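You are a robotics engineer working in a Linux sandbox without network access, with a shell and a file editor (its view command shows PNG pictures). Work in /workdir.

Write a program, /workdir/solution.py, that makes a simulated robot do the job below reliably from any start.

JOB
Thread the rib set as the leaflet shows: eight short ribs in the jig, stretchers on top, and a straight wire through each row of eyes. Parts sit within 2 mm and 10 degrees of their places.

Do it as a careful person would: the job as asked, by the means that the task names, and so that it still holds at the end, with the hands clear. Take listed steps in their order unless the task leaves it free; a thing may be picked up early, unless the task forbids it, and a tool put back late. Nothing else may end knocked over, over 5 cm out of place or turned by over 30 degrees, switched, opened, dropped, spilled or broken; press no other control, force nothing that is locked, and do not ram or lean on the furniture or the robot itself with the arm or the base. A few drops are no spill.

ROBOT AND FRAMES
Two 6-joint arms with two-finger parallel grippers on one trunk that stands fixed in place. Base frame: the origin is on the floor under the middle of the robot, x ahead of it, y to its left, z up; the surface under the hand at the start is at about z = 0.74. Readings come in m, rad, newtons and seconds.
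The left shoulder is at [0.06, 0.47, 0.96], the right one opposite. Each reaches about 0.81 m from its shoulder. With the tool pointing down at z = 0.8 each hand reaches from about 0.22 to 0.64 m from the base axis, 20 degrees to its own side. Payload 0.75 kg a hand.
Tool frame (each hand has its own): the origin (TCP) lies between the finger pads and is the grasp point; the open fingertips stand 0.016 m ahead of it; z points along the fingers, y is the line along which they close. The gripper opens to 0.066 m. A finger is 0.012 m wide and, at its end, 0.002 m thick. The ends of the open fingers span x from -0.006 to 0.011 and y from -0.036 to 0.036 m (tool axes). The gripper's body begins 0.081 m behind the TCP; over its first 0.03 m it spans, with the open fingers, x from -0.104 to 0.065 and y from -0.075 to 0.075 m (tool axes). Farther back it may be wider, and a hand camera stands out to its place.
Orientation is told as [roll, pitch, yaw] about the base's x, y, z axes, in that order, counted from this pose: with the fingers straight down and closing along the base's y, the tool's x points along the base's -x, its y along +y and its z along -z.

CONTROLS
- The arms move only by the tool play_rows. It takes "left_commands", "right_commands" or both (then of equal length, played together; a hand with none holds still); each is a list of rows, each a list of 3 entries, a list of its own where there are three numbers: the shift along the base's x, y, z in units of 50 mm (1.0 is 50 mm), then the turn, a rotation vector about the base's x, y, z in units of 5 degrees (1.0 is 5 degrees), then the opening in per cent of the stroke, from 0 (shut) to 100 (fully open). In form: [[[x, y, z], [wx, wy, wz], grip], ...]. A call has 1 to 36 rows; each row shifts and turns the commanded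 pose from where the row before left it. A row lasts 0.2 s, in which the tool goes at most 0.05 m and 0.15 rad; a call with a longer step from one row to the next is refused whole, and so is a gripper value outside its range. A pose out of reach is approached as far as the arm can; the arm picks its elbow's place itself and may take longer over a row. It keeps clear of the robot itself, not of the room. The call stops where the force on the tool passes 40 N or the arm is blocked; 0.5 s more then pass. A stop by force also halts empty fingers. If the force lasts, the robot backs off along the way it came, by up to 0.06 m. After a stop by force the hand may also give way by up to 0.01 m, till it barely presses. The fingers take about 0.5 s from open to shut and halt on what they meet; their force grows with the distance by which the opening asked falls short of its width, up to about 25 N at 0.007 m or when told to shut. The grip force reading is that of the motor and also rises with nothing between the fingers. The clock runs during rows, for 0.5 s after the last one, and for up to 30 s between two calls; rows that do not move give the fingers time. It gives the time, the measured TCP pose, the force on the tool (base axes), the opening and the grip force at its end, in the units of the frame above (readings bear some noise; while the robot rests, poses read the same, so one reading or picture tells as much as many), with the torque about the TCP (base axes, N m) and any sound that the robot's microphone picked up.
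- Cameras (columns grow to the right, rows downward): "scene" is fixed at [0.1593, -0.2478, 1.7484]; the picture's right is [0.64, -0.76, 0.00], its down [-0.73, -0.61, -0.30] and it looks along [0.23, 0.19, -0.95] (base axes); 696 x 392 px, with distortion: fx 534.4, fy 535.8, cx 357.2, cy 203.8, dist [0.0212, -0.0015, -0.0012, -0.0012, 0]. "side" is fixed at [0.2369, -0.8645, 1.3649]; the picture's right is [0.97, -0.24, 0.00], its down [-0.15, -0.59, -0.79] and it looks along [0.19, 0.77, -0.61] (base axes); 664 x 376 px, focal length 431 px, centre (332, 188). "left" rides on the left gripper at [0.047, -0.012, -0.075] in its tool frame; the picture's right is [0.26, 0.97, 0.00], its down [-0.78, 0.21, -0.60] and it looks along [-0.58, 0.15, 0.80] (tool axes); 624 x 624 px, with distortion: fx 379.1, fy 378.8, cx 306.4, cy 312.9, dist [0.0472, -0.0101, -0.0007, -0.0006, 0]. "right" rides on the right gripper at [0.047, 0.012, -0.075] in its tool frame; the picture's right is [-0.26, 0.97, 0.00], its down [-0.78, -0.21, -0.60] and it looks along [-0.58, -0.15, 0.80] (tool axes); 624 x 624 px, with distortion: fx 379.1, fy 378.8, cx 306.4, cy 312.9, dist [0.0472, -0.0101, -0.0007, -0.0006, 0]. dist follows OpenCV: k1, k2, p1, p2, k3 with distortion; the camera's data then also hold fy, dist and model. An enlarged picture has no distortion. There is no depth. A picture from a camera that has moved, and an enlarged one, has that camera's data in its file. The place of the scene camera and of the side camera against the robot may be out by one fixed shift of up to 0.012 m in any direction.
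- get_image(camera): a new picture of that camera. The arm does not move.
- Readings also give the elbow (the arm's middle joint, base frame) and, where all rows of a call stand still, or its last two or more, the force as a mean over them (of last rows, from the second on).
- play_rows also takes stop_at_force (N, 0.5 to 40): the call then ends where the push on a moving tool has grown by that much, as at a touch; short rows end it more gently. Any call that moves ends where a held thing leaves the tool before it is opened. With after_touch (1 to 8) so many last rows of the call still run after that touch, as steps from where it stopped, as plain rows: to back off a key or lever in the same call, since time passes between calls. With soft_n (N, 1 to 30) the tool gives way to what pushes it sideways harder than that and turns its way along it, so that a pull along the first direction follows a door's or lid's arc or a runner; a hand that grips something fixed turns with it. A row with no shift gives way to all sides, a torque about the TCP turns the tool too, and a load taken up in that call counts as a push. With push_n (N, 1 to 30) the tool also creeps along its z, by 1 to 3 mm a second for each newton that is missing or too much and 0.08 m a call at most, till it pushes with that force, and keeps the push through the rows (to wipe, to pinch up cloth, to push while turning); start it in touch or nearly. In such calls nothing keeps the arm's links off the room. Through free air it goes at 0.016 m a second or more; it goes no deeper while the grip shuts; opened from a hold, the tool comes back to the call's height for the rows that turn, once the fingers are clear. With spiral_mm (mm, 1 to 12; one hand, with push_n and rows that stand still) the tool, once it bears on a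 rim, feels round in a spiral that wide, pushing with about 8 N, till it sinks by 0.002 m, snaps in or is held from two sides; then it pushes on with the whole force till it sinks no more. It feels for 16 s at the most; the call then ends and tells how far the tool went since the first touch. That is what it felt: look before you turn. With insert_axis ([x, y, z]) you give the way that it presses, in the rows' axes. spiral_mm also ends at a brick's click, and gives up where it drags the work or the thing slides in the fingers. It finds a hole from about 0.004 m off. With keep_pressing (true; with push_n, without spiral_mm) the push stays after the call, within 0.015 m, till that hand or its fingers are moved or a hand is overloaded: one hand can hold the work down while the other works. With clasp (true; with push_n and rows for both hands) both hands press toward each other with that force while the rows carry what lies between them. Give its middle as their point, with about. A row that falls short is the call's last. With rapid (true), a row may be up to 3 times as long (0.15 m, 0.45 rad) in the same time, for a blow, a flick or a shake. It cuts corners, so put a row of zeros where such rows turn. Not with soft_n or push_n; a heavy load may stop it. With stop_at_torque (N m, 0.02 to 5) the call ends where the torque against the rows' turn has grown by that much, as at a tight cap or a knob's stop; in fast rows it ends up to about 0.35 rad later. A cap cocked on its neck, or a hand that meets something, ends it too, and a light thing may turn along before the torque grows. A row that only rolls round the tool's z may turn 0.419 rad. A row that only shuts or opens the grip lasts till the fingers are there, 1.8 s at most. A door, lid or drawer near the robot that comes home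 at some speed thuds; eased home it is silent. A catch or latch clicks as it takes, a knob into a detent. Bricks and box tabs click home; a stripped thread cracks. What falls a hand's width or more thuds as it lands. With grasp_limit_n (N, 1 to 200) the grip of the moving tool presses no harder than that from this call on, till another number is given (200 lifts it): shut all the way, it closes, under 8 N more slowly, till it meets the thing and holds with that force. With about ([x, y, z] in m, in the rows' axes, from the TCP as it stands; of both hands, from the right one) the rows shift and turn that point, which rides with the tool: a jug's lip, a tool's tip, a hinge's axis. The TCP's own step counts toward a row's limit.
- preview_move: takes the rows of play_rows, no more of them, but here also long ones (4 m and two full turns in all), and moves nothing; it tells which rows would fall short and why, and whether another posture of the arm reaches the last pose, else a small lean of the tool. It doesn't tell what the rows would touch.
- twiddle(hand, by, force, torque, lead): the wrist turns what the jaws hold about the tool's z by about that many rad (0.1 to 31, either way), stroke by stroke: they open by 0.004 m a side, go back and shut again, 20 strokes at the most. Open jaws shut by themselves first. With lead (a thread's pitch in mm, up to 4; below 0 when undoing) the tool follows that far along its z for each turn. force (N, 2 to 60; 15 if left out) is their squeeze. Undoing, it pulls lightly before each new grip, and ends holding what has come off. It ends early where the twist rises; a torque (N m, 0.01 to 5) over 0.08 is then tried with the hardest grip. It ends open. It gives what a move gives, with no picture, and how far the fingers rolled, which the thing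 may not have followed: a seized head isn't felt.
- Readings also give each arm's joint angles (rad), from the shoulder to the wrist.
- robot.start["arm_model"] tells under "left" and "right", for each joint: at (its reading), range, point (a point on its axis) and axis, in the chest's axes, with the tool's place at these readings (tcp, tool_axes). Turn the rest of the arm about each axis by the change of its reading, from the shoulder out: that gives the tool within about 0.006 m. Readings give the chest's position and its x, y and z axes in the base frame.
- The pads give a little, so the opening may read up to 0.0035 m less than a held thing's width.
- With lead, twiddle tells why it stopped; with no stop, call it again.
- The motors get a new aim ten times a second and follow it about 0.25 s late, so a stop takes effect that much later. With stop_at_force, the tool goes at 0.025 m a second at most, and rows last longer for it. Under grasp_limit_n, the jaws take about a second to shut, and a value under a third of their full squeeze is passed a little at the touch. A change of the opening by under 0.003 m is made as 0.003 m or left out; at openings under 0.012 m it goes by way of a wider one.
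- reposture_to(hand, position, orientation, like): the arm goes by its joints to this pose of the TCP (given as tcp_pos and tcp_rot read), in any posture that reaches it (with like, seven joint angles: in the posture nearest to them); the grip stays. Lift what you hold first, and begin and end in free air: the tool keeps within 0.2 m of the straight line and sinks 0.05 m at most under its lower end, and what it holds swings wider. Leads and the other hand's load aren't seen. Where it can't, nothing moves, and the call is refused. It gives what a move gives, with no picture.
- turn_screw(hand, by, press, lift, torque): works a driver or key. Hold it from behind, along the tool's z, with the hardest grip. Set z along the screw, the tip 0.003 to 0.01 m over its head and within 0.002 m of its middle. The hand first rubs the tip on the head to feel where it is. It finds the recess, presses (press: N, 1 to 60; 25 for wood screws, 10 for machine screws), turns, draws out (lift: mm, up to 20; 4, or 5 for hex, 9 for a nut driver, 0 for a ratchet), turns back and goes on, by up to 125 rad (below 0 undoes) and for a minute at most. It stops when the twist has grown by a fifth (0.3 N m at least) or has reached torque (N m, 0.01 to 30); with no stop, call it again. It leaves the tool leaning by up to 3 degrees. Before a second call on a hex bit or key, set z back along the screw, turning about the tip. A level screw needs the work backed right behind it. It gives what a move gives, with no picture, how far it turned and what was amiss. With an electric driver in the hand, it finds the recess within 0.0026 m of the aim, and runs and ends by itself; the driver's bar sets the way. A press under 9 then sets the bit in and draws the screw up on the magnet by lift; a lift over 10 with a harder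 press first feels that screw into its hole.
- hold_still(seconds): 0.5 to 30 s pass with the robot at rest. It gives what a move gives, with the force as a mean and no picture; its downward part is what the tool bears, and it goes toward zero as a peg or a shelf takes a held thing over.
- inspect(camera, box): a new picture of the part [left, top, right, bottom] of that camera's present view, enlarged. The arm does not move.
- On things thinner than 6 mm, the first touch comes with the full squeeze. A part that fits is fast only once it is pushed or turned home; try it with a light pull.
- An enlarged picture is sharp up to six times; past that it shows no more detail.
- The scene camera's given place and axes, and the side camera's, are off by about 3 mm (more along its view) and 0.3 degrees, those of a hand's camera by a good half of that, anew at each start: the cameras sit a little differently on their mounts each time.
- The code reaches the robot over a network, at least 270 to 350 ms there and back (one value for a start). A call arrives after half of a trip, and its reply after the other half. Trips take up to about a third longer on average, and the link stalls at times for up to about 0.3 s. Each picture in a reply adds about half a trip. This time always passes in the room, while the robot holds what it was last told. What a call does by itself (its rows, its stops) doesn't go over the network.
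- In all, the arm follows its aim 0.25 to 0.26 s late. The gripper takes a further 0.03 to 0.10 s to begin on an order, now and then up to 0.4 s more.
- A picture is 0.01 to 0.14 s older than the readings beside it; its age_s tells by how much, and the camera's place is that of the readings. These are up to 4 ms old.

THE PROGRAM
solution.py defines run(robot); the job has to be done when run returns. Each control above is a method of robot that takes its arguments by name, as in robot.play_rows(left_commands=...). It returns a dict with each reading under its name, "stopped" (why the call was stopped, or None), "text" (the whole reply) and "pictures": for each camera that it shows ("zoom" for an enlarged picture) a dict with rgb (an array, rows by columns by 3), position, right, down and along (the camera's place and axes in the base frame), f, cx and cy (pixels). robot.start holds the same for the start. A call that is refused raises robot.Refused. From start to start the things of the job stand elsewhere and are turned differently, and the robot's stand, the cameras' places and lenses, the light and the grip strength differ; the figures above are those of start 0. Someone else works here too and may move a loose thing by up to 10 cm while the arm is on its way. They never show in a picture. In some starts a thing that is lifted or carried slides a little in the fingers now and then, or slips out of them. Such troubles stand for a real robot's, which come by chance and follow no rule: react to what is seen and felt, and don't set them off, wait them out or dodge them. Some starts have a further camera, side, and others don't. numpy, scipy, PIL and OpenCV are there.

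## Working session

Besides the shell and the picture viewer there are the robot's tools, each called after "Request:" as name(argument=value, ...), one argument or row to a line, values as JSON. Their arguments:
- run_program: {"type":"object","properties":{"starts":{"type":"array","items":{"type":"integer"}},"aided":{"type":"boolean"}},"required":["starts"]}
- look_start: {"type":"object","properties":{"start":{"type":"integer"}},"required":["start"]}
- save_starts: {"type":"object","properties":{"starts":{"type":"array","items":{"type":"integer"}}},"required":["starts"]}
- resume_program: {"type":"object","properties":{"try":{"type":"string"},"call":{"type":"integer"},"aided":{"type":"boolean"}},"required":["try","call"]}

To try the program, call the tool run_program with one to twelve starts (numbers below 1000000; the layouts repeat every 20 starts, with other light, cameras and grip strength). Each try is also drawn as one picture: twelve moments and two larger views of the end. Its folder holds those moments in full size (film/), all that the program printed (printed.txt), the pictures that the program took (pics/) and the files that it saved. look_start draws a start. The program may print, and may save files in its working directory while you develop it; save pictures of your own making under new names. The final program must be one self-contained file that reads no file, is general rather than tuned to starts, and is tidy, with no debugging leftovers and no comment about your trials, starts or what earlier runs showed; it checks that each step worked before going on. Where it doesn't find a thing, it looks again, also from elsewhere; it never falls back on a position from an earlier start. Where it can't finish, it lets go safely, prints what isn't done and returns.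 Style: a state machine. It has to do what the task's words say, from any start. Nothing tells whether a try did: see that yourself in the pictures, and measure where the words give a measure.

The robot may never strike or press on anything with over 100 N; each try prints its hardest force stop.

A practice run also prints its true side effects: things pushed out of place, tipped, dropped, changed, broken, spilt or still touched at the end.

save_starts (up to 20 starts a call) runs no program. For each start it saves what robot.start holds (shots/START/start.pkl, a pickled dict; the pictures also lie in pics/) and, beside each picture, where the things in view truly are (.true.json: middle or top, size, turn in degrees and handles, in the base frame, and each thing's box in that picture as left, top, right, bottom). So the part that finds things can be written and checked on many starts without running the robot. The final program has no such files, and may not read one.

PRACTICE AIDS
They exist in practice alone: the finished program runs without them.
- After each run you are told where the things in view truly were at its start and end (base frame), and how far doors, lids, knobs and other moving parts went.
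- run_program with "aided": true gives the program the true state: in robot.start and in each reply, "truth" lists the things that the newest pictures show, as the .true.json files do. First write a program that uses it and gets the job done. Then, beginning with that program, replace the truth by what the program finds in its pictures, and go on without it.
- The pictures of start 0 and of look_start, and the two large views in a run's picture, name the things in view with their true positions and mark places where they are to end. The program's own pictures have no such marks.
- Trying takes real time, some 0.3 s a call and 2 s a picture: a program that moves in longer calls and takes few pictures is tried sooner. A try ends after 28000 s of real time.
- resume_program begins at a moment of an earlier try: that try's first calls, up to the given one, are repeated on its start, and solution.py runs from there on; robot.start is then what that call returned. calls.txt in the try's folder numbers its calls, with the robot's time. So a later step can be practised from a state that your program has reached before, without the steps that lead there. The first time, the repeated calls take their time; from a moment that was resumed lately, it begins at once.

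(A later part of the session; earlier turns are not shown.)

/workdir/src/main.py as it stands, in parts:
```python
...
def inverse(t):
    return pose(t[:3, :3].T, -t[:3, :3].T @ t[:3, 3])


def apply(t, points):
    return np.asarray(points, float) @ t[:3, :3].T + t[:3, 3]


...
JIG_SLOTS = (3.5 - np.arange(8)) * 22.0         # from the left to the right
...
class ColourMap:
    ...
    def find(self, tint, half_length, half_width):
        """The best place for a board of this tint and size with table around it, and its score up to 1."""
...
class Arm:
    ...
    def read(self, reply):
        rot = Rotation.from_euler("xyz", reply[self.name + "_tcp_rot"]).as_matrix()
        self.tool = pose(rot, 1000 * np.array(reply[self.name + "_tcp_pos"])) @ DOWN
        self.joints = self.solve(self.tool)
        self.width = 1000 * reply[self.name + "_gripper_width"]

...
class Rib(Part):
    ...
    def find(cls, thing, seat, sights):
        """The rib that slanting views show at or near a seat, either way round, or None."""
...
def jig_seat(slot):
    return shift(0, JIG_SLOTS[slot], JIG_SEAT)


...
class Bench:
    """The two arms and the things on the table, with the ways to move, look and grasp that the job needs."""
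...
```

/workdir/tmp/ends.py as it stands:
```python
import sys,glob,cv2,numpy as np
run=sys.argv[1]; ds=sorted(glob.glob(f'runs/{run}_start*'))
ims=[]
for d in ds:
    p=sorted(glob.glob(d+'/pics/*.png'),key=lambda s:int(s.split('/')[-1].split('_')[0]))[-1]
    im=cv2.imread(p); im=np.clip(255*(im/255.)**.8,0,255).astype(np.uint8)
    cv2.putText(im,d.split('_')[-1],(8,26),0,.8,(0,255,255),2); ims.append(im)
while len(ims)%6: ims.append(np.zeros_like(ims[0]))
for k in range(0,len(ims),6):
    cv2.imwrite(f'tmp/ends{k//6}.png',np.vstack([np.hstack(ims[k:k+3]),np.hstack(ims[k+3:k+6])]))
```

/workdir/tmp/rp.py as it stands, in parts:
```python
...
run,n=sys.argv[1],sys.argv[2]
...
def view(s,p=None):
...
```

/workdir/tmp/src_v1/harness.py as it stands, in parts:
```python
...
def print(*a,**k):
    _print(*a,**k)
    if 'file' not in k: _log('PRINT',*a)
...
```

Request:
run_program(
  starts=[201,4302,15603,27804,33305,48906,52007,69108,70409,81110,92211,103312],
)

```text
start 201: the program ran to its end; ended at 840 s after 324 calls; force stops 0; side effects: none; picture: runs/036_start201/film.png
truly, at the start (base frame, m): threading jig middle [0.41, -0.015, 0.756], turned -90.0 degrees; short black rib middle [0.407, 0.329, 0.764], turned -90.0 degrees; short black rib middle [0.407, 0.305, 0.764], turned -90.0 degrees; short black rib middle [0.413, 0.281, 0.764], turned 90.0 degrees; short black rib middle [0.407, 0.257, 0.764], turned -90.0 degrees; short black rib middle [0.407, 0.233, 0.764], turned -90.0 degrees; short black rib middle [0.413, 0.209, 0.764], turned 90.0 degrees; short black rib middle [0.407, 0.185, 0.764], turned -90.0 degrees; short black rib middle [0.407, 0.161, 0.764], turned -90.0 degrees; straight wire middle [0.433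, -0.326, 0.759], turned -74.0 degrees; straight wire middle [0.398, -0.335, 0.759], turned -74.0 degrees; long rib holder middle [0.41, 0.245, 0.754], turned -90.0 degrees; wire holder middle [0.415, -0.33, 0.75], turned -74.0 degrees; rib set leaflet middle [0.739, -0.079, 0.873], turned -86.0 degrees
truly, at the end (base frame, m): threading jig middle [0.41, -0.015, 0.756], turned -90.0 degrees; short black rib middle [0.406, 0.018, 0.765], turned -90.0 degrees; short black rib middle [0.406, 0.062, 0.765], turned -90.0 degrees; short black rib middle [0.407, -0.092, 0.765], turned -90.0 degrees; short black rib middle [0.406, -0.004, 0.765], turned -90.0 degrees; short black rib middle [0.407, -0.026, 0.765], turned -90.0 degrees; short black rib middle [0.407, 0.04, 0.765], turned -90.0 degrees; short black rib middle [0.407, -0.07, 0.765], turned -90.0 degrees; short black rib middle [0.407, -0.048, 0.765], turned -90.0 degrees; straight wire middle [0.545, -0.014, 0.762], turned -90.0 degrees; straight wire middle [0.295, -0.015, 0.767], turned -90.0 degrees; wire holder middle [0.412, -0.331, 0.75], turned -74.0 degrees; long rib holder middle [0.41, 0.245, 0.754], turned -90.0 degrees; red rosette middle [0.435, -0.825, 0.76], turned -90.0 degrees

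start 4302: the program ran to its end; ended at 863 s after 337 calls; force stops 0; side effects: none; picture: runs/036_start4302/film.png
truly, at the start (base frame, m): threading jig middle [0.51, 0.035, 0.756], turned -90.0 degrees; short black rib middle [0.507, 0.379, 0.764], turned -90.0 degrees; short black rib middle [0.507, 0.355, 0.764], turned -90.0 degrees; short black rib middle [0.513, 0.331, 0.764], turned 90.0 degrees; short black rib middle [0.507, 0.307, 0.764], turned -90.0 degrees; short black rib middle [0.507, 0.283, 0.764], turned -90.0 degrees; short black rib middle [0.513, 0.259, 0.764], turned 90.0 degrees; short black rib middle [0.507, 0.235, 0.764], turned -90.0 degrees; short black rib middle [0.507, 0.211, 0.764], turned -90.0 degrees; straight wire middle [0.566, -0.255, 0.759], turned -72.0 degrees; straight wire middle [0.532, -0.267, 0.759], turned -72.0 degrees; long rib holder middle [0.51, 0.295, 0.754], turned -90.0 degrees
truly, at the end (base frame, m): threading jig middle [0.51, 0.035, 0.756], turned -90.0 degrees; short black rib middle [0.506, 0.09, 0.765], turned -90.0 degrees; short black rib middle [0.507, 0.068, 0.765], turned -90.0 degrees; short black rib middle [0.506, 0.112, 0.765], turned -90.0 degrees; short black rib middle [0.506, 0.046, 0.765], turned -90.0 degrees; short black rib middle [0.507, -0.042, 0.765], turned -90.0 degrees; short black rib middle [0.507, -0.02, 0.765], turned -90.0 degrees; short black rib middle [0.507, 0.024, 0.765], turned -90.0 degrees; short black rib middle [0.507, 0.002, 0.765], turned -90.0 degrees; straight wire middle [0.645, 0.036, 0.762], turned -90.0 degrees; straight wire middle [0.395, 0.035, 0.767], turned -90.0 degrees; long rib holder middle [0.51, 0.295,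 0.754], turned -90.0 degrees; wire holder middle [0.548, -0.262, 0.75], turned -72.0 degrees; red rosette middle [0.535, -0.775, 0.76], turned -90.0 degrees

start 15603: the program ran to its end; ended at 983 s after 364 calls; force stops 0; side effects: none; picture: runs/036_start15603/film.png
truly, at the start (base frame, m): threading jig middle [0.41, 0.035, 0.756], turned -90.0 degrees; short black rib middle [0.407, 0.379, 0.764], turned -90.0 degrees; short black rib middle [0.407, 0.355, 0.764], turned -90.0 degrees; short black rib middle [0.413, 0.331, 0.764], turned 90.0 degrees; short black rib middle [0.407, 0.307, 0.764], turned -90.0 degrees; short black rib middle [0.407, 0.283, 0.764], turned -90.0 degrees; short black rib middle [0.413, 0.259, 0.764], turned 90.0 degrees; short black rib middle [0.407, 0.235, 0.764], turned -90.0 degrees; short black rib middle [0.407, 0.211, 0.764], turned -90.0 degrees; straight wire middle [0.423, -0.251, 0.759], turned -114.0 degrees; straight wire middle [0.39, -0.237, 0.759], turned -114.0 degrees; long rib holder middle [0.41, 0.295, 0.754], turned -90.0 degrees; wire holder middle [0.407, -0.244, 0.75], turned -114.0 degrees; rib set leaflet middle [0.714, 0.033, 0.873], turned -83.0 degrees
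truly, at the end (base frame, m): threading jig middle [0.41, 0.035, 0.756], turned -90.0 degrees; short black rib middle [0.407, 0.068, 0.765], turned -90.0 degrees; short black rib middle [0.406, 0.09, 0.765], turned -90.0 degrees; short black rib middle [0.407, 0.002, 0.765], turned -90.0 degrees; short black rib middle [0.407, 0.112, 0.765], turned -90.0 degrees; short black rib middle [0.407, 0.024, 0.765], turned -90.0 degrees; short black rib middle [0.407, 0.046, 0.765], turned -90.0 degrees; short black rib middle [0.407, -0.02, 0.765], turned -90.0 degrees; short black rib middle [0.407, -0.042, 0.765], turned -90.0 degrees; straight wire middle [0.295, 0.035, 0.767], turned 90.0 degrees; straight wire middle [0.545, 0.036, 0.762], turned 90.0 degrees; long rib holder middle [0.41, 0.295, 0.754], turned -90.0 degrees; wire holder middle [0.406, -0.244, 0.75], turned -114.0 degrees; red rosette middle [0.435, -0.775, 0.76], turned -90.0 degrees; buffer spring middle [0.5, -0.775, 0.762], turned -90.0 degrees; short shaft middle [0.565, -0.775, 0.836], turned -90.0 degrees

start 27804: the program ran to its end; ended at 988 s after 379 calls; force stops 0; side effects: none; picture: runs/036_start27804/film.png
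truly, at the start (base frame, m): threading jig middle [0.41, -0.065, 0.756], turned -90.0 degrees; short black rib middle [0.406, 0.279, 0.764], turned -90.0 degrees; short black rib middle [0.407, 0.255, 0.764], turned -90.0 degrees; short black rib middle [0.413, 0.231, 0.764], turned 90.0 degrees; short black rib middle [0.407, 0.207, 0.764], turned -90.0 degrees; short black rib middle [0.407, 0.183, 0.764], turned -90.0 degrees; short black rib middle [0.413, 0.159, 0.764], turned 90.0 degrees; short black rib middle [0.407, 0.135, 0.764], turned -90.0 degrees; short black rib middle [0.407, 0.111, 0.764], turned -90.0 degrees; straight wire middle [0.425, -0.335, 0.759], turned -96.0 degrees; straight wire middle [0.389, -0.332, 0.759], turned -96.0 degrees; long rib holder middle [0.41, 0.195, 0.754], turned -90.0 degrees; wire holder middle [0.407, -0.334, 0.75], turned -96.0 degrees
truly, at the end (base frame, m): threading jig middle [0.41, -0.065, 0.756], turned -90.0 degrees; short black rib middle [0.407, -0.076, 0.765], turned -90.0 degrees; short black rib middle [0.407, -0.098, 0.765], turned -90.0 degrees; short black rib middle [0.407, -0.12, 0.765], turned -90.0 degrees; short black rib middle [0.406, 0.012, 0.765], turned -90.0 degrees; short black rib middle [0.407, -0.142, 0.765], turned -90.0 degrees; short black rib middle [0.407, -0.01, 0.765], turned -90.0 degrees; short black rib middle [0.406, -0.031, 0.765], turned -90.0 degrees; short black rib middle [0.407, -0.054, 0.765], turned -90.0 degrees; straight wire middle [0.295, -0.065, 0.767], turned 90.0 degrees; straight wire middle [0.545, -0.065, 0.762], turned 90.0 degrees; wire holder middle [0.407, -0.334, 0.75], turned -95.0 degrees; long rib holder middle [0.41, 0.197, 0.754], turned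 -90.0 degrees

start 33305: the program ran to its end; ended at 861 s after 336 calls; force stops 0; side effects: none; picture: runs/036_start33305/film.png
truly, at the start (base frame, m): threading jig middle [0.46, 0.035, 0.756], turned -90.0 degrees; short black rib middle [0.455, 0.377, 0.764], turned -88.0 degrees; short black rib middle [0.456, 0.353, 0.764], turned -88.0 degrees; short black rib middle [0.463, 0.329, 0.764], turned 92.0 degrees; short black rib middle [0.457, 0.305, 0.764], turned -88.0 degrees; short black rib middle [0.458, 0.281, 0.764], turned -88.0 degrees; short black rib middle [0.465, 0.257, 0.764], turned 92.0 degrees; short black rib middle [0.459, 0.233, 0.764], turned -88.0 degrees; short black rib middle [0.46, 0.209, 0.764], turned -88.0 degrees; straight wire middle [0.466, -0.232, 0.759], turned -76.0 degrees; straight wire middle [0.431, -0.241, 0.759], turned -76.0 degrees; long rib holder middle [0.461, 0.293, 0.754], turned -88.0 degrees; wire holder middle [0.448, -0.236, 0.75], turned -76.0 degrees
truly, at the end (base frame, m): threading jig middle [0.46, 0.035, 0.756], turned -90.0 degrees; short black rib middle [0.456, 0.046, 0.765], turned -90.0 degrees; short black rib middle [0.457, 0.024, 0.765], turned -90.0 degrees; short black rib middle [0.456, 0.09, 0.765], turned -90.0 degrees; short black rib middle [0.457, 0.112, 0.765], turned -90.0 degrees; short black rib middle [0.456, 0.068, 0.765], turned -90.0 degrees; short black rib middle [0.457, -0.042, 0.765], turned -90.0 degrees; short black rib middle [0.457, 0.002, 0.765], turned -90.0 degrees; short black rib middle [0.457, -0.02, 0.765], turned -90.0 degrees; straight wire middle [0.595, 0.035, 0.762], turned -90.0 degrees; straight wire middle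 [0.345, 0.035, 0.767], turned -90.0 degrees; long rib holder middle [0.461, 0.294, 0.754], turned -88.0 degrees; wire holder middle [0.447, -0.237, 0.75], turned -76.0 degrees; red rosette middle [0.485, -0.775, 0.76], turned -90.0 degrees

start 48906: the program ran to its end; ended at 988 s after 379 calls; force stops 0; side effects: none; picture: runs/036_start48906/film.png
truly, at the start (base frame, m): threading jig middle [0.46, -0.115, 0.756], turned -90.0 degrees; short black rib middle [0.457, 0.229, 0.764], turned -90.0 degrees; short black rib middle [0.457, 0.205, 0.764], turned -90.0 degrees; short black rib middle [0.463, 0.181, 0.764], turned 90.0 degrees; short black rib middle [0.457, 0.157, 0.764], turned -90.0 degrees; short black rib middle [0.457, 0.133, 0.764], turned -90.0 degrees; short black rib middle [0.463, 0.109, 0.764], turned 90.0 degrees; short black rib middle [0.457, 0.085, 0.764], turned -90.0 degrees; short black rib middle [0.457, 0.061, 0.764], turned -90.0 degrees; straight wire middle [0.457, -0.378, 0.759], turned -92.0 degrees; straight wire middle [0.421, -0.376, 0.759], turned -92.0 degrees; long rib holder middle [0.46, 0.145, 0.754], turned -90.0 degrees; wire holder middle [0.439, -0.377, 0.75], turned -92.0 degrees
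truly, at the end (base frame, m): threading jig middle [0.46, -0.115, 0.756], turned -90.0 degrees; short black rib middle [0.457, -0.082, 0.765], turned -90.0 degrees; short black rib middle [0.457, -0.104, 0.765], turned -90.0 degrees; short black rib middle [0.457, -0.148, 0.765], turned -90.0 degrees; short black rib middle [0.457, -0.126, 0.765], turned -90.0 degrees; short black rib middle [0.457, -0.06, 0.765], turned -90.0 degrees; short black rib middle [0.457, -0.17, 0.765], turned -90.0 degrees; short black rib middle [0.457, -0.038, 0.765], turned -90.0 degrees; short black rib middle [0.457, -0.192, 0.765], turned -90.0 degrees; straight wire middle [0.345, -0.115, 0.767], turned 90.0 degrees; straight wire middle [0.595, -0.114, 0.762], turned 90.0 degrees; wire holder middle [0.438, -0.377, 0.75], turned -92.0 degrees; long rib holder middle [0.46, 0.146, 0.754], turned -90.0 degrees

start 52007: the program ran to its end; ended at 840 s after 327 calls; force stops 0; side effects: none; picture: runs/036_start52007/film.png
truly, at the start (base frame, m): threading jig middle [0.46, 0.035, 0.756], turned -90.0 degrees; short black rib middle [0.457, 0.379, 0.764], turned -90.0 degrees; short black rib middle [0.457, 0.355, 0.764], turned -90.0 degrees; short black rib middle [0.463, 0.331, 0.764], turned 90.0 degrees; short black rib middle [0.457, 0.307, 0.764], turned -90.0 degrees; short black rib middle [0.457, 0.283, 0.764], turned -90.0 degrees; short black rib middle [0.463, 0.259, 0.764], turned 90.0 degrees; short black rib middle [0.457, 0.235, 0.764], turned -90.0 degrees; short black rib middle [0.457, 0.211, 0.764], turned -90.0 degrees; straight wire middle [0.483, -0.257, 0.759], turned -87.0 degrees; straight wire middle [0.447, -0.259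, 0.759], turned -87.0 degrees; long rib holder middle [0.46, 0.295, 0.754], turned -90.0 degrees; red cloth middle [0.793, 0.445, 0.761], its own corners [[0.743, 0.551, 0.755], [0.797, 0.482, 0.741], [0.726, 0.296, 0.741], [0.831, 0.497, 0.741]], 27% lying open; wire holder middle [0.465, -0.258, 0.75], turned -87.0 degrees
truly, at the end (base frame, m): threading jig middle [0.46, 0.035, 0.756], turned -90.0 degrees; short black rib middle [0.457, -0.042, 0.765], turned -90.0 degrees; short black rib middle [0.457, 0.046, 0.765], turned -90.0 degrees; short black rib middle [0.456, 0.09, 0.765], turned -90.0 degrees; short black rib middle [0.457, 0.024, 0.765], turned -90.0 degrees; short black rib middle [0.456, 0.068, 0.765], turned -90.0 degrees; short black rib middle [0.456, 0.112, 0.765], turned -90.0 degrees; short black rib middle [0.457, 0.002, 0.765], turned -90.0 degrees; short black rib middle [0.457, -0.02, 0.765], turned -90.0 degrees; straight wire middle [0.595, 0.035, 0.762], turned -90.0 degrees; straight wire middle [0.345, 0.035, 0.767], turned -90.0 degrees; long rib holder middle [0.46, 0.295, 0.754], turned -90.0 degrees; wire holder middle [0.467, -0.258, 0.75], turned -86.0 degrees; red rosette middle [0.485, -0.775, 0.76], turned -90.0 degrees; buffer spring middle [0.55, -0.775, 0.762], turned -90.0 degrees

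start 69108: the program ran to its end; ended at 820 s after 306 calls; force stops 0; side effects: none; picture: runs/036_start69108/film.png
truly, at the start (base frame, m): threading jig middle [0.479, 0.038, 0.756], turned -102.0 degrees; short black rib middle [0.457, 0.379, 0.764], turned -90.0 degrees; short black rib middle [0.457, 0.355, 0.764], turned -90.0 degrees; short black rib middle [0.463, 0.331, 0.764], turned 90.0 degrees; short black rib middle [0.457, 0.307, 0.764], turned -90.0 degrees; short black rib middle [0.457, 0.283, 0.764], turned -90.0 degrees; short black rib middle [0.463, 0.259, 0.764], turned 90.0 degrees; short black rib middle [0.457, 0.235, 0.764], turned -90.0 degrees; short black rib middle [0.457, 0.211, 0.764], turned -90.0 degrees; straight wire middle [0.519, -0.264, 0.759], turned -68.0 degrees; straight wire middle [0.486, -0.277, 0.759], turned -68.0 degrees; long rib holder middle [0.46, 0.295, 0.754], turned -90.0 degrees; wire holder middle [0.503, -0.27, 0.75], turned -68.0 degrees
truly, at the end (base frame, m): threading jig middle [0.479, 0.038, 0.756], turned -102.0 degrees; short black rib middle [0.482, 0.071, 0.765], turned -102.0 degrees; short black rib middle [0.478, 0.05, 0.765], turned -102.0 degrees; short black rib middle [0.487, 0.092, 0.765], turned -102.0 degrees; short black rib middle [0.474, 0.028, 0.765], turned -102.0 degrees; short black rib middle [0.46, -0.037, 0.765], turned -102.0 degrees; short black rib middle [0.491, 0.114, 0.765], turned -102.0 degrees; short black rib middle [0.469, 0.007, 0.765], turned -102.0 degrees; short black rib middle [0.465, -0.015, 0.765], turned -102.0 degrees; straight wire middle [0.611, 0.011, 0.762], turned -102.0 degrees; straight wire middle [0.366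, 0.061, 0.767], turned -101.0 degrees; long rib holder middle [0.46, 0.3, 0.754], turned -91.0 degrees; wire holder middle [0.5, -0.271, 0.75], turned -68.0 degrees; red rosette middle [0.485, -0.775, 0.76], turned -90.0 degrees

start 70409: the program ran to its end; ended at 860 s after 340 calls; force stops 0; side effects: none; picture: runs/036_start70409/film.png
truly, at the start (base frame, m): threading jig middle [0.41, -0.015, 0.756], turned -90.0 degrees; short black rib middle [0.406, 0.329, 0.764], turned -90.0 degrees; short black rib middle [0.406, 0.305, 0.764], turned -90.0 degrees; short black rib middle [0.413, 0.281, 0.764], turned 90.0 degrees; short black rib middle [0.406, 0.257, 0.764], turned -90.0 degrees; short black rib middle [0.407, 0.233, 0.764], turned -90.0 degrees; short black rib middle [0.413, 0.209, 0.764], turned 90.0 degrees; short black rib middle [0.407, 0.185, 0.764], turned -90.0 degrees; short black rib middle [0.407, 0.161, 0.764], turned -90.0 degrees; straight wire middle [0.45, -0.325, 0.759], turned -91.0 degrees; straight wire middle [0.414, -0.324, 0.759], turned -91.0 degrees; long rib holder middle [0.41, 0.245, 0.754], turned -90.0 degrees; wire holder middle [0.432, -0.325, 0.75], turned -91.0 degrees; rib set leaflet middle [0.749, -0.1, 0.873], turned -87.0 degrees
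truly, at the end (base frame, m): threading jig middle [0.41, -0.015, 0.756], turned -90.0 degrees; short black rib middle [0.406, -0.091, 0.765], turned -90.0 degrees; short black rib middle [0.407, 0.062, 0.765], turned -90.0 degrees; short black rib middle [0.406, -0.003, 0.765], turned -90.0 degrees; short black rib middle [0.406, 0.019, 0.765], turned -90.0 degrees; short black rib middle [0.406, -0.026, 0.765], turned -90.0 degrees; short black rib middle [0.406, 0.04, 0.765], turned -90.0 degrees; short black rib middle [0.406, -0.07, 0.765], turned -90.0 degrees; short black rib middle [0.406, -0.048, 0.765], turned -90.0 degrees; straight wire middle [0.295, -0.014, 0.767], turned 90.0 degrees; straight wire middle [0.545, -0.014, 0.762], turned 90.0 degrees; wire holder middle [0.43, -0.325, 0.75], turned -91.0 degrees; long rib holder middle [0.41, 0.242, 0.754], turned -90.0 degrees; red rosette middle [0.435, -0.825, 0.76], turned -90.0 degrees

start 81110: the program ran to its end; ended at 853 s after 335 calls; force stops 0; side effects: none; picture: runs/036_start81110/film.png
truly, at the start (base frame, m): threading jig middle [0.46, -0.015, 0.756], turned -90.0 degrees; short black rib middle [0.457, 0.329, 0.764], turned -90.0 degrees; short black rib middle [0.457, 0.305, 0.764], turned -90.0 degrees; short black rib middle [0.463, 0.281, 0.764], turned 90.0 degrees; short black rib middle [0.457, 0.257, 0.764], turned -90.0 degrees; short black rib middle [0.457, 0.233, 0.764], turned -90.0 degrees; short black rib middle [0.463, 0.209, 0.764], turned 90.0 degrees; short black rib middle [0.457, 0.185, 0.764], turned -90.0 degrees; short black rib middle [0.457, 0.161, 0.764], turned -90.0 degrees; straight wire middle [0.487, -0.334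, 0.759], turned -111.0 degrees; straight wire middle [0.453, -0.321, 0.759], turned -111.0 degrees; long rib holder middle [0.46, 0.245, 0.754], turned -90.0 degrees; red cloth middle [0.793, 0.395, 0.761], its own corners [[0.743, 0.501, 0.755], [0.797, 0.432, 0.741], [0.726, 0.246, 0.741], [0.831, 0.447, 0.741]], 27% lying open
truly, at the end (base frame, m): threading jig middle [0.46, -0.015, 0.756], turned -90.0 degrees; short black rib middle [0.457, -0.07, 0.765], turned -90.0 degrees; short black rib middle [0.457, 0.018, 0.765], turned -90.0 degrees; short black rib middle [0.457, 0.062, 0.765], turned -90.0 degrees; short black rib middle [0.457, 0.04, 0.765], turned -90.0 degrees; short black rib middle [0.457, -0.004, 0.765], turned -90.0 degrees; short black rib middle [0.456, -0.092, 0.765], turned -90.0 degrees; short black rib middle [0.457, -0.048, 0.765], turned -90.0 degrees; short black rib middle [0.457, -0.026, 0.765], turned -90.0 degrees; straight wire middle [0.345, -0.016, 0.767], turned 90.0 degrees; straight wire middle [0.595, -0.016, 0.762], turned 90.0 degrees; wire holder middle [0.47, -0.328, 0.75], turned -111.0 degrees; long rib holder middle [0.46, 0.248, 0.754], turned -91.0 degrees

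start 92211: the program ran to its end; ended at 943 s after 370 calls; force stops 0; side effects: none; picture: runs/036_start92211/film.png
truly, at the start (base frame, m): threading jig middle [0.46, -0.065, 0.756], turned -90.0 degrees; short black rib middle [0.457, 0.279, 0.764], turned -90.0 degrees; short black rib middle [0.457, 0.255, 0.764], turned -90.0 degrees; short black rib middle [0.463, 0.231, 0.764], turned 90.0 degrees; short black rib middle [0.457, 0.207, 0.764], turned -90.0 degrees; short black rib middle [0.457, 0.183, 0.764], turned -90.0 degrees; short black rib middle [0.463, 0.159, 0.764], turned 90.0 degrees; short black rib middle [0.457, 0.135, 0.764], turned -90.0 degrees; short black rib middle [0.457, 0.111, 0.764], turned -90.0 degrees; straight wire middle [0.481, -0.362, 0.759], turned -112.0 degrees; straight wire middle [0.448, -0.349, 0.759], turned -112.0 degrees; wire holder middle [0.465, -0.356, 0.75], turned -112.0 degrees; long rib holder middle [0.46, 0.195, 0.754], turned -90.0 degrees; rib set leaflet middle [0.792, -0.138, 0.873], turned -92.0 degrees
truly, at the end (base frame, m): threading jig middle [0.46, -0.065, 0.756], turned -90.0 degrees; short black rib middle [0.457, 0.012, 0.765], turned -90.0 degrees; short black rib middle [0.457, -0.076, 0.765], turned -90.0 degrees; short black rib middle [0.457, -0.098, 0.765], turned -90.0 degrees; short black rib middle [0.457, -0.01, 0.765], turned -90.0 degrees; short black rib middle [0.457, -0.12, 0.765], turned -90.0 degrees; short black rib middle [0.457, -0.142, 0.765], turned -90.0 degrees; short black rib middle [0.457, -0.054, 0.765], turned -90.0 degrees; short black rib middle [0.456, -0.032, 0.765], turned -90.0 degrees; straight wire middle [0.345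, -0.064, 0.767], turned 90.0 degrees; straight wire middle [0.595, -0.064, 0.762], turned 90.0 degrees; wire holder middle [0.464, -0.356, 0.75], turned -112.0 degrees; long rib holder middle [0.46, 0.195, 0.754], turned -90.0 degrees

start 103312: the program ran to its end; ended at 1272 s after 468 calls; force stops 0; side effects: none; picture: runs/036_start103312/film.png
truly, at the start (base frame, m): threading jig middle [0.41, -0.115, 0.756], turned -90.0 degrees; short black rib middle [0.411, 0.232, 0.764], turned -88.0 degrees; short black rib middle [0.411, 0.208, 0.764], turned -88.0 degrees; short black rib middle [0.419, 0.184, 0.764], turned 92.0 degrees; short black rib middle [0.413, 0.16, 0.764], turned -88.0 degrees; short black rib middle [0.414, 0.136, 0.764], turned -88.0 degrees; short black rib middle [0.421, 0.112, 0.764], turned 92.0 degrees; short black rib middle [0.415, 0.088, 0.764], turned -88.0 degrees; short black rib middle [0.416, 0.064, 0.764], turned -88.0 degrees; straight wire middle [0.455, -0.405, 0.759], turned -126.0 degrees; straight wire middle [0.426, -0.384, 0.759], turned -126.0 degrees; long rib holder middle [0.417, 0.148, 0.754], turned -88.0 degrees; wire holder middle [0.441, -0.394, 0.75], turned -126.0 degrees; red cloth middle [0.743, 0.295, 0.761], its own corners [[0.693, 0.401, 0.755], [0.747, 0.332, 0.741], [0.676, 0.146, 0.741], [0.781, 0.347, 0.741]], 27% lying open
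truly, at the end (base frame, m): threading jig middle [0.41, -0.115, 0.756], turned -90.0 degrees; short black rib middle [0.407, -0.126, 0.765], turned -90.0 degrees; short black rib middle [0.407, -0.17, 0.765], turned -90.0 degrees; short black rib middle [0.407, -0.082, 0.765], turned -90.0 degrees; short black rib middle [0.407, -0.038, 0.765], turned -90.0 degrees; short black rib middle [0.407, -0.104, 0.765], turned -90.0 degrees; short black rib middle [0.407, -0.192, 0.765], turned -90.0 degrees; short black rib middle [0.406, -0.06, 0.765], turned -90.0 degrees; short black rib middle [0.407, -0.148, 0.765], turned -90.0 degrees; straight wire middle [0.295, -0.115, 0.767], turned 90.0 degrees; straight wire middle [0.545, -0.114, 0.762], turned 90.0 degrees; wire holder middle [0.44, -0.394, 0.75], turned -126.0 degrees; long rib holder middle [0.416, 0.148, 0.754], turned -88.0 degrees
Setback: the rib is not seated.
Setback: the rib is not seated.
Setback: the rib is not seated.
```

```bash
cd /workdir; cp solution.py tmp/final_v2.py; rm -rf tmp/src_v2; cp -r src tmp/src_v2; python3 tmp/ends.py 036; ls runs/036_start103312 runs/036_start103312/film; ls runs/036_start103312/pics | wc -l; cat tmp/rp.py | head -40; cat replay.py | head -60
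```

```text
runs/036_start103312:
calls.txt
film
film.png
pics
printed.txt
solution.py

runs/036_start103312/film:
00_0s.png
01_47s.png
02_86s.png
03_128s.png
04_185s.png
05_281s.png
06_402s.png
07_561s.png
08_787s.png
09_927s.png
10_1087s.png
11_1272s.png
282
"""Replays the pictures of a try of the final build: moves teleport, each picture sets the arm's reading."""
import sys; sys.path.insert(0,'/workdir')
from dv import *
import traceback, importlib.util
run,n=sys.argv[1],sys.argv[2]
spec=importlib.util.spec_from_file_location('m',f'runs/{run}_start{n}/solution.py'); M=importlib.util.module_from_spec(spec); spec.loader.exec_module(M)
start=pickle.load(open(f'shots/{n}/start.pkl','rb'))
files=sorted(glob.glob(f'runs/{run}_start{n}/pics/*.png'),key=lambda f:int(os.path.basename(f).split('_')[0]))
files=[f[:-4] for f in files if not os.path.basename(f).startswith('000_')]
class End(BaseException): pass
class Rob:
    class Refused(Exception): pass
    def __init__(s): s.start=start
rob=Rob(); job=M.Job(rob); stated={a.name:M.inverse(a.tool)@M.View.stated_place(start['pictures'][a.name]) for a in job.arms}
T=M.Arm.timed
def tm(s,tools,pace):
    try: p=T(s,tools,pace)
    except M.Trouble:
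        q=np.array([s.solve(t) for t in tools]); print('NOWAY',s.name,'min elbow %.2f at %d of %d'%(q[:,2].min(),q[:,2].argmin(),len(q)),'jump %.2f'%np.abs(np.diff(q,axis=0)).max(),'end',q[-1],[f.name for f in traceback.extract_stack()[2:-1]]); raise
    s._end=tools[-1]; return p
def drive(s,rows,free): s.tool=s._end; s.joints=s.solve(s.tool)
def grip(s,o): s.opening=o; s.width=max(o,1.8 if o==0 and s.squeeze>100 else 0)
V=M.Arm.view
def view(s,p=None):
    if p is None:
        if not files: raise End()
        f=files.pop(0)
        if not f.endswith(s.name): print('DIVERGED',f); raise End()
        p=loadpic(f); t=M.View.stated_place(p)@M.inverse(stated[s.name]); d=s.miss(t)
        if d[0]>15: print('far',f[-12:],d)
        s.tool=t; s.joints=s.solve(t); view.last=f[-12:]
    return V(s,p)
M.Arm.timed=tm; M.Arm.drive=drive; M.Arm.grip=grip; M.Arm.view=view
W=M.Job.watch_wire
def ww(s,arm): W(s,arm); print('watch',arm.name,view.last,'overhang %.2f'%s.overhang(),'q',arm.joints)
M.Job.watch_wire=ww
VA=M.Bench.vantage
def va(s,arms,thing,spots,targets):
    arm,rel=VA(s,arms,thing,spots,targets)
    if s.inserted: print('   vantage',arm.name,'ease %.2f'%s.ease(arm,thing,rel),'room at goal %.2f'%arm.room(s.atlas.goal(thing,arm,rel)),'head %.0f'%arm.headroom(s.atlas.goal(thing,arm,rel)),'rest',thing.rest[:3,3])
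"""Offline replay of a recorded try with that try's own solution.py; returns module and events."""
import sys,os,glob,pickle,json,importlib.util,cv2,numpy as np
def loadpic(path):
    d=json.load(open(path+'.json')); d['rgb']=cv2.imread(path+'.png')[:,:,::-1].copy(); return d
class End(BaseException): pass
class Fake:
    class Refused(Exception): pass
    def __init__(s,run):
        s.dir=f'/workdir/runs/{run}'; s.start,s.calls=pickle.load(open(s.dir+'/calls.pkl','rb')); s.n=0
        files=sorted(f[:-4] for f in glob.glob(s.dir+'/pics/*.png'))
        files.sort(key=lambda f:int(os.path.basename(f).split('_')[0]))
        s.start=dict(s.start,pictures={f.split('_')[-1]:loadpic(f) for f in files if os.path.basename(f).startswith('000_')})
        s.files=[f for f in files if not os.path.basename(f).startswith('000_')]
        s.picof={}; k=0
        for n,(fn,_,rep) in enumerate(s.calls,1):
            if rep.get('pictures'): s.picof[n]=s.files[k] if k<len(s.files) else None; k+=1
    def __getattr__(s,name):
        def call(**k):
            if s.n>=len(s.calls): raise End()
            fn,kk,rep=s.calls[s.n]; s.n+=1
            if fn!=name: print('diverged at',s.n,fn,name); raise End()
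            if rep.get('pictures'): rep=dict(rep,pictures={c:loadpic(s.picof[s.n]) for c in rep['pictures']})
            return rep
        return call
def module(path):
    spec=importlib.util.spec_from_file_location('m',path); m=importlib.util.module_from_spec(spec); spec.loader.exec_module(m); return m
```

View /workdir/tmp/ends0.png

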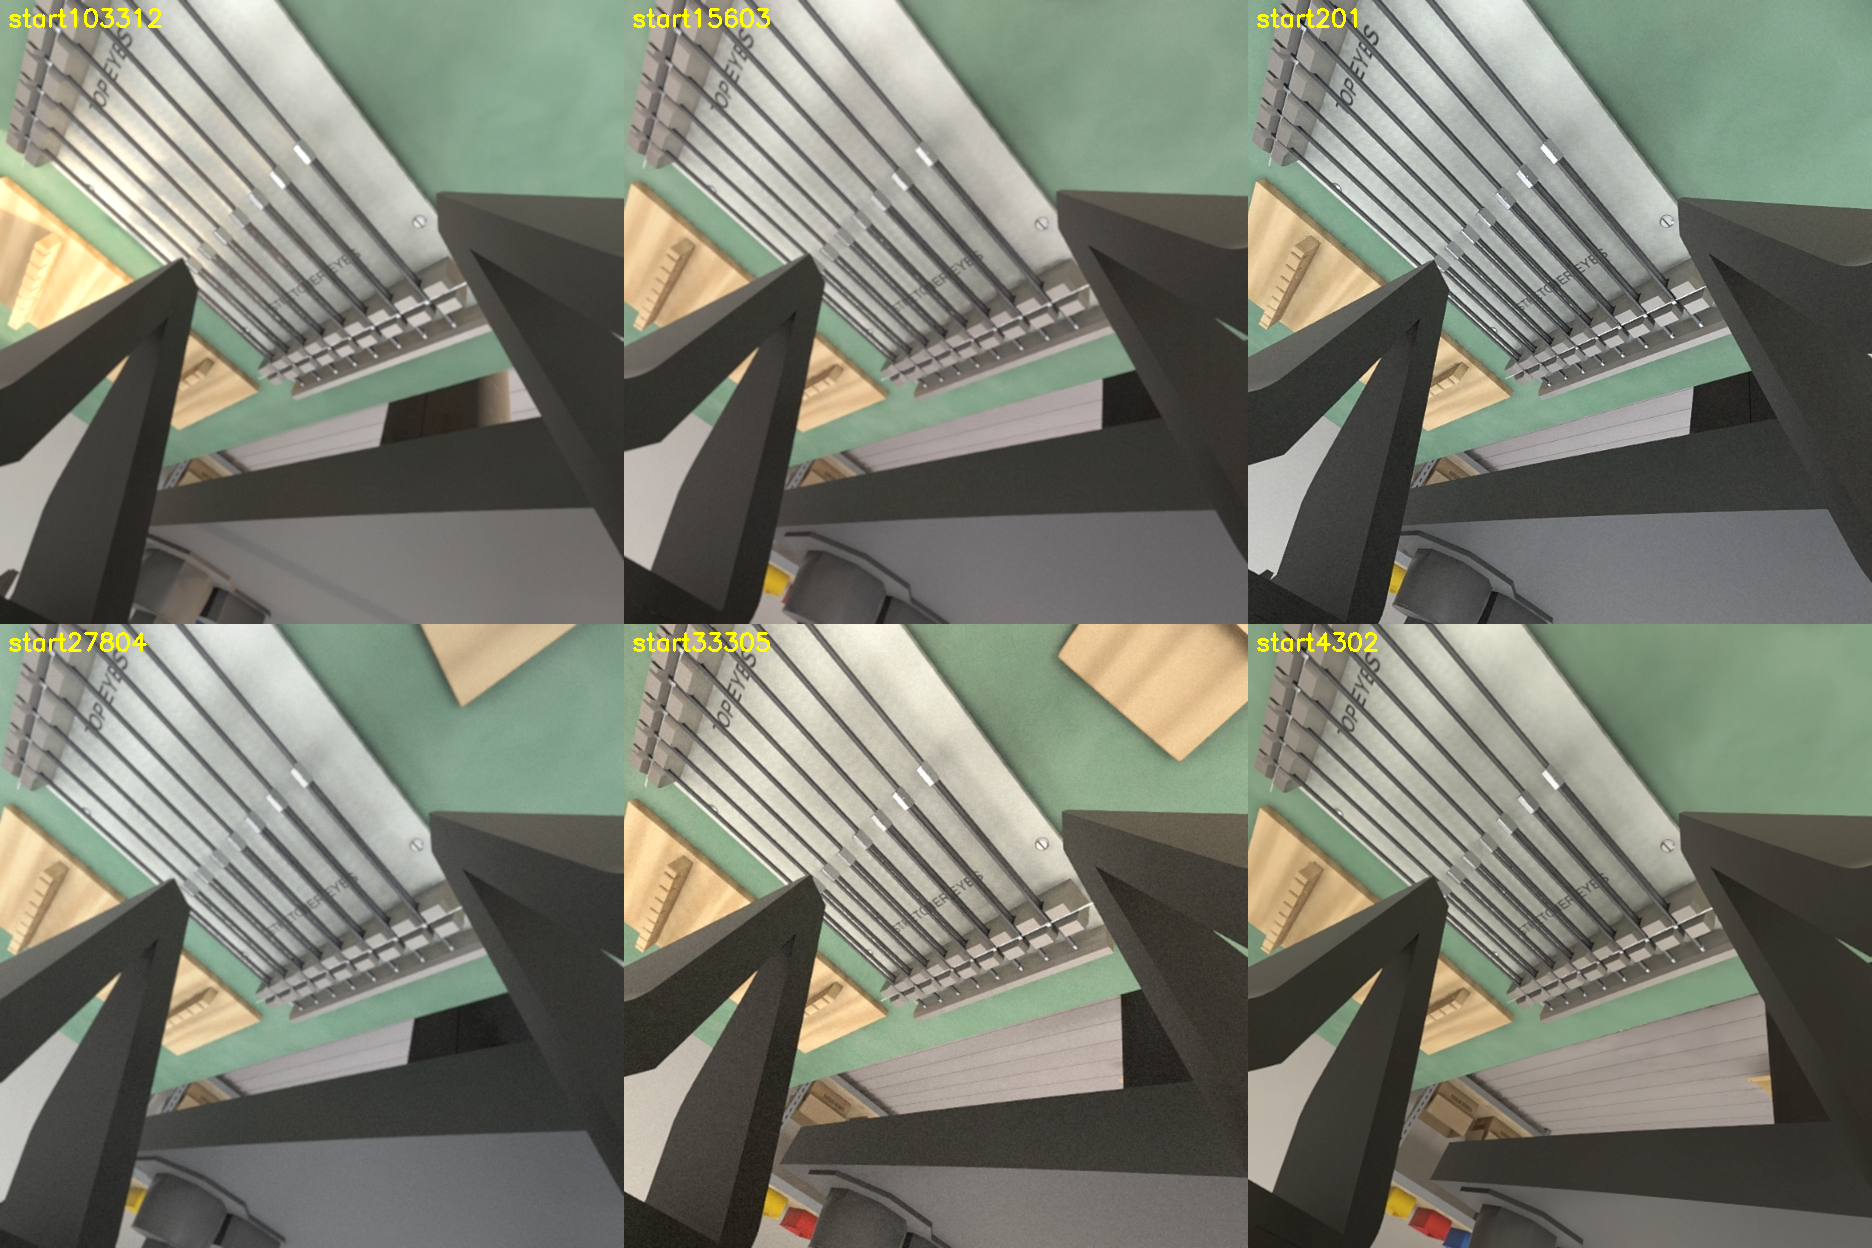

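View /workdir/tmp/ends1.png

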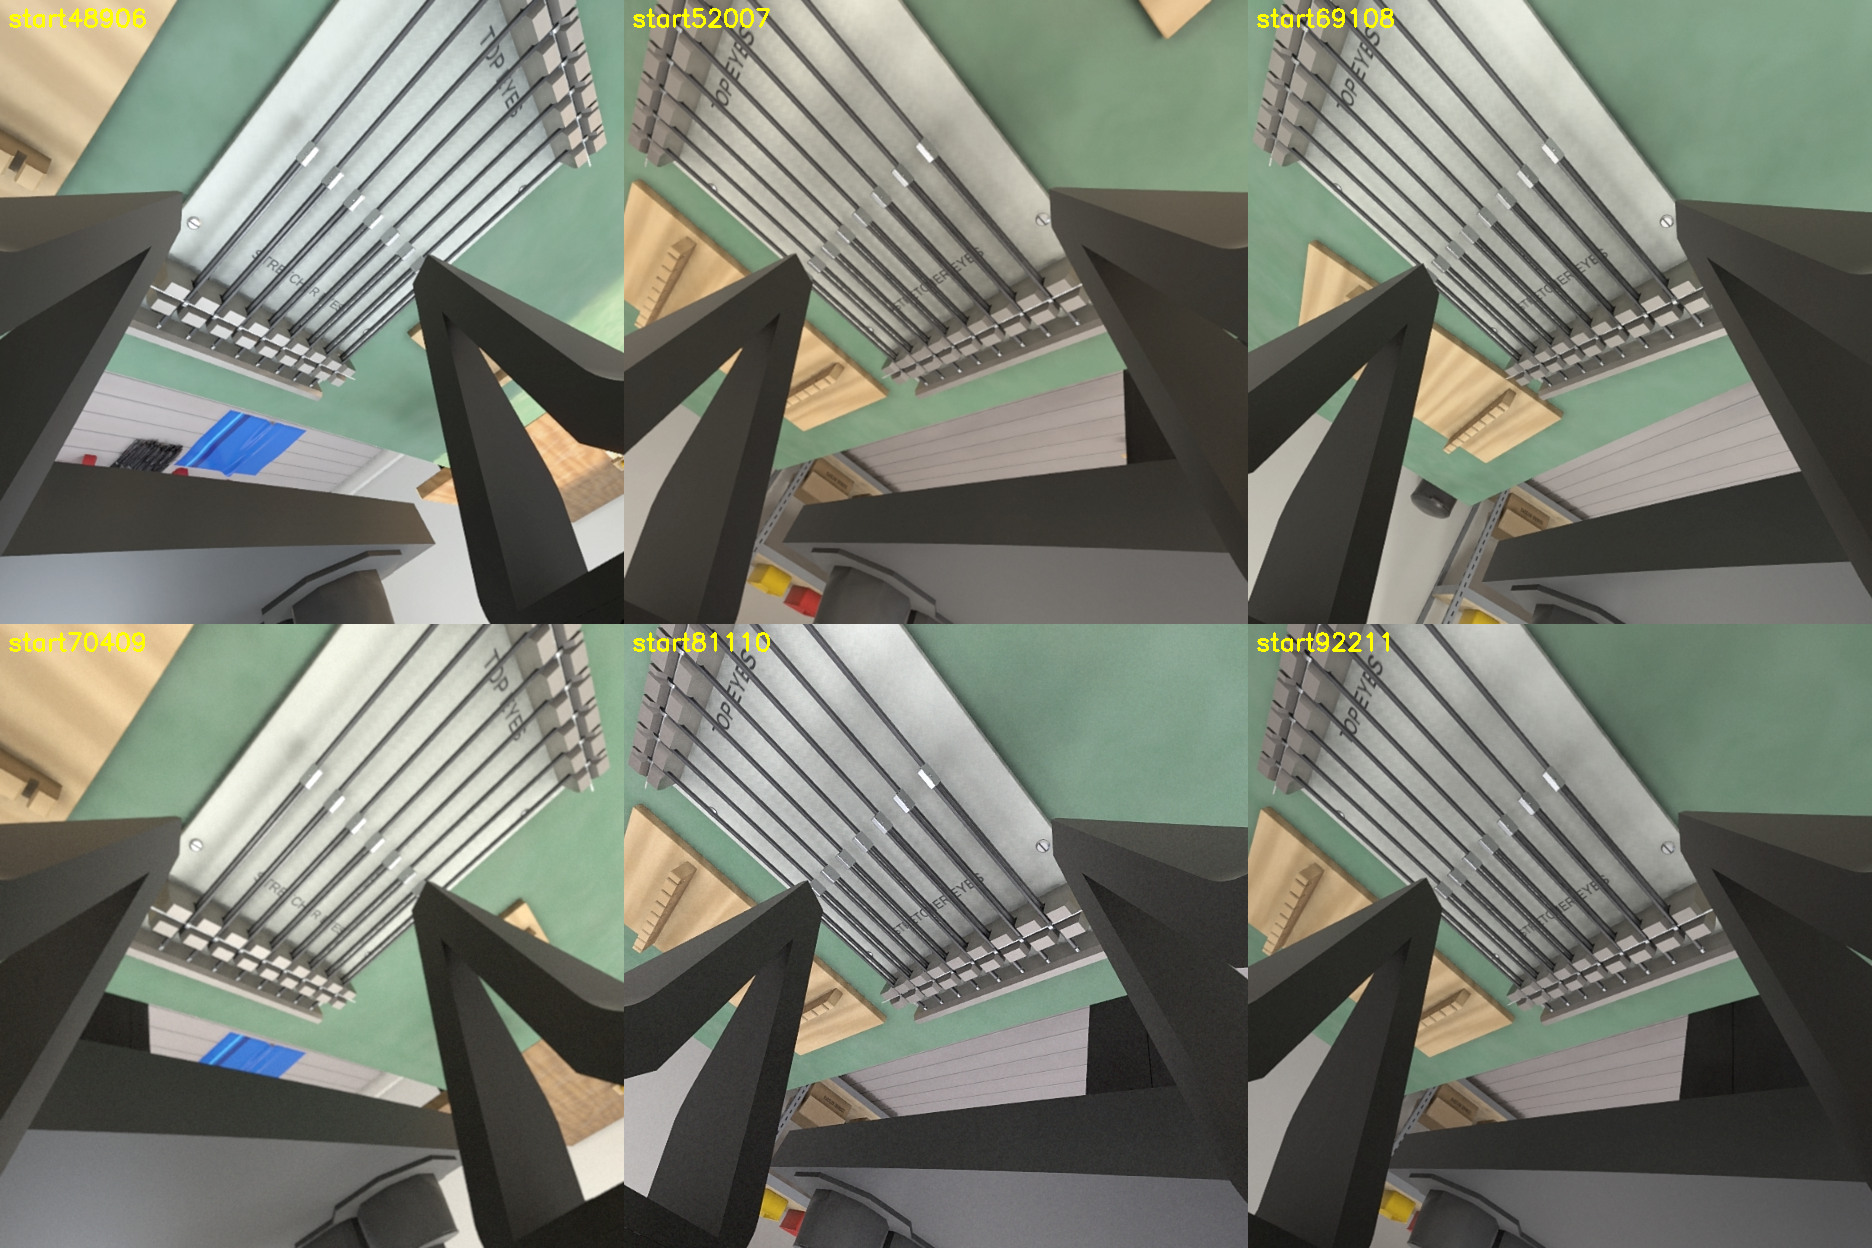

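Request:
save_starts(
  starts=[103312],
)

```text
shots/103312: start.pkl, pics/000_scene.true.json, pics/000_right.true.json, pics/000_left.true.json, pics/000_side.true.json
```

```bash
cd /workdir; sed -n 40,80p tmp/rp.py; python3 - <<'E'
s=open('tmp/rp.py').read()
i=s.index("VA=M.Bench.vantage")
s=s[:i]+'''
S=M.Rib.seated
def se(r,k,**kw):
    ok=S(r,k,**kw); st=np.array([(-100,0,0),(120,0,0)])
    if not ok or not kw and job.slot==k: print(view.last,'DOWN' if kw else 'SEATED',k,ok,(M.apply(M.inverse(M.jig_seat(k))@r.place,st)-st).ravel())
    return ok
M.Rib.seated=se
F=M.Rib.find.__func__
def fi(c,t,seat,sights):
    r=F(c,t,seat,sights)
    if r is None and t is job.jig and job.slot is not None and abs(seat[1,3]-M.JIG_SLOTS[job.slot])<1: print(view.last,'NOT FOUND',job.slot,len(sights))
    return r
M.Rib.find=classmethod(fi)
try: job.run()
except End: pass
'''
open('tmp/rp2.py','w').write(s)
E
timeout 500 python3 tmp/rp2.py 036 103312 2>&1 | grep -v ^watch | head -70
```

```text
    if s.inserted: print('   vantage',arm.name,'ease %.2f'%s.ease(arm,thing,rel),'room at goal %.2f'%arm.room(s.atlas.goal(thing,arm,rel)),'head %.0f'%arm.headroom(s.atlas.goal(thing,arm,rel)),'rest',thing.rest[:3,3])
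    return arm,rel
M.Bench.vantage=va
job.calibrate(); first=int(sys.argv[3]); num=lambda f:int(os.path.basename(f).split('_')[0])
while num(files[0])<first:
    a=job.left if files[0].endswith('left') else job.right
    f=files.pop(0); p=loadpic(f); t=M.View.stated_place(p)@M.inverse(stated[a.name]); a.tool=t; a.joints=a.solve(t)
    if t[2,3]>850 and np.abs(M.apply(M.inverse(job.jig.rest),M.apply(t,(0,0,100)))[:2]).max()<180:
        a.width=66; job.atlas.sight(job.jig,V(a,p))
job.left.tool=M.shift(290,470,960)@M.DOWN; job.left.joints=job.left.solve(job.left.tool)
job.filled=[True]*8; job.row=0; job.inserted=job.fed=True; job.pushes=0; job.roll=0; job.lean=-15
job.part=M.Wire(job.jig,M.wire_seat(0)@M.shift(M.WIRE_END+M.COMB_END-M.Wire.FED)); job.calibrate=job.check_wire
try: job.run()
except End: pass
cs/047_right SEATED 0 False [ 200.      0.57    0.06 -240.      0.31    0.05]
Setback: the rib is not seated.
cs/056_right SEATED 0 False [ 200.      0.65    0.36 -240.      0.24    0.04]
far ics/090_left (np.float64(18.224766344078095), np.float64(0.0029104871724836487))
ics/090_left SEATED 0 False [ 199.97   -0.49    5.84 -239.97    0.15    0.93]
Setback: the rib is not seated.
DIVERGED runs/036_start103312/pics/094_right
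```

```bash
cd /workdir; ls runs/036_start103312/pics/*.png | sed 's/.*\///' | head -60 | tr '\n' ' '; python3 - <<'E'
import cv2,glob,numpy as np
fs=sorted(glob.glob('runs/036_start103312/pics/*.png'))
sel=[f for f in fs if int(f.split('/')[-1].split('_')[0]) in (45,47,54,56)]
sel=[f for f in fs if 40<=int(f.split('/')[-1].split('_')[0])<=62][:6]
ims=[]
for f in sel:
    im=cv2.imread(f); cv2.putText(im,f.split('/')[-1],(5,22),0,.8,(0,255,255),2); ims.append(im)
while len(ims)<6: ims.append(ims[-1]*0)
cv2.imwrite('tmp/m.png',np.vstack([np.hstack(ims[:3]),np.hstack(ims[3:])]))
E
grep -n -A22 "^def dark_band" src/p2_vision.py
```

```text
000_left.png 000_right.png 000_scene.png 000_side.png 004_left.png 009_right.png 014_left.png 019_right.png 023_left.png 027_left.png 032_left.png 036_left.png 042_left.png 047_right.png 052_left.png 056_right.png 061_left.png 065_right.png 068_right.png 071_right.png 078_right.png 081_right.png 086_right.png 090_left.png 094_right.png 098_left.png 100_left.png 104_right.png 106_right.png 109_right.png 115_right.png 119_right.png 124_right.png 127_left.png 130_left.png 133_left.png 137_left.png 143_left.png 147_left.png 151_right.png 155_left.png 158_left.png 165_right.png 167_right.png 170_right.png 177_right.png 180_right.png 184_right.png 188_left.png 190_left.png 193_left.png 200_right.png 202_right.png 205_right.png 212_right.png 215_right.png 219_right.png 223_left.png 225_left.png 228_left.png 193:def dark_band(view, place, stations, others):
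194-    """How much darker than both its sides a band along a rib is, and how wide it is."""
195-    points, offsets = apply(place, np.outer(stations, (1, 0, 0))), np.arange(-5, 9.1, 0.5)
196-    up = np.cross(points, place[:3, 0])
197-    up *= np.sign(up @ place[:3, 2])[:, None] / np.linalg.norm(up, axis=1, keepdims=True)
198-    grid = points + offsets[:, None, None] * up
199-    shown = view.shows(grid, others).reshape(len(offsets), -1).all(0)
200-    if shown.sum() < 5:
201-        return np.nan, np.nan
202-    tones = np.median(sample(view.tone, view.project(grid))[:, shown], axis=1)
203-    light = tones @ AGAINST_WOOD
204-    ground = min(light[:6].max(), light[-6:].max())
205-    depth = max(ground - light.min(), 1e-3)
206-    return depth, 0.5 * np.clip(4 * (ground - light) / depth - 1.2, 0, 1).sum()
207-
208-
209-def summits(strength):
210-    middle = strength[:, 1:-1]
211-    return np.where((middle > strength[:, :-2]) & (middle >= strength[:, 2:]), middle, 0)
212-
213-
214-def candidates(strength, reach):
215-    """The offsets of the four strongest peaks on each line, and how much each can be trusted."""
```

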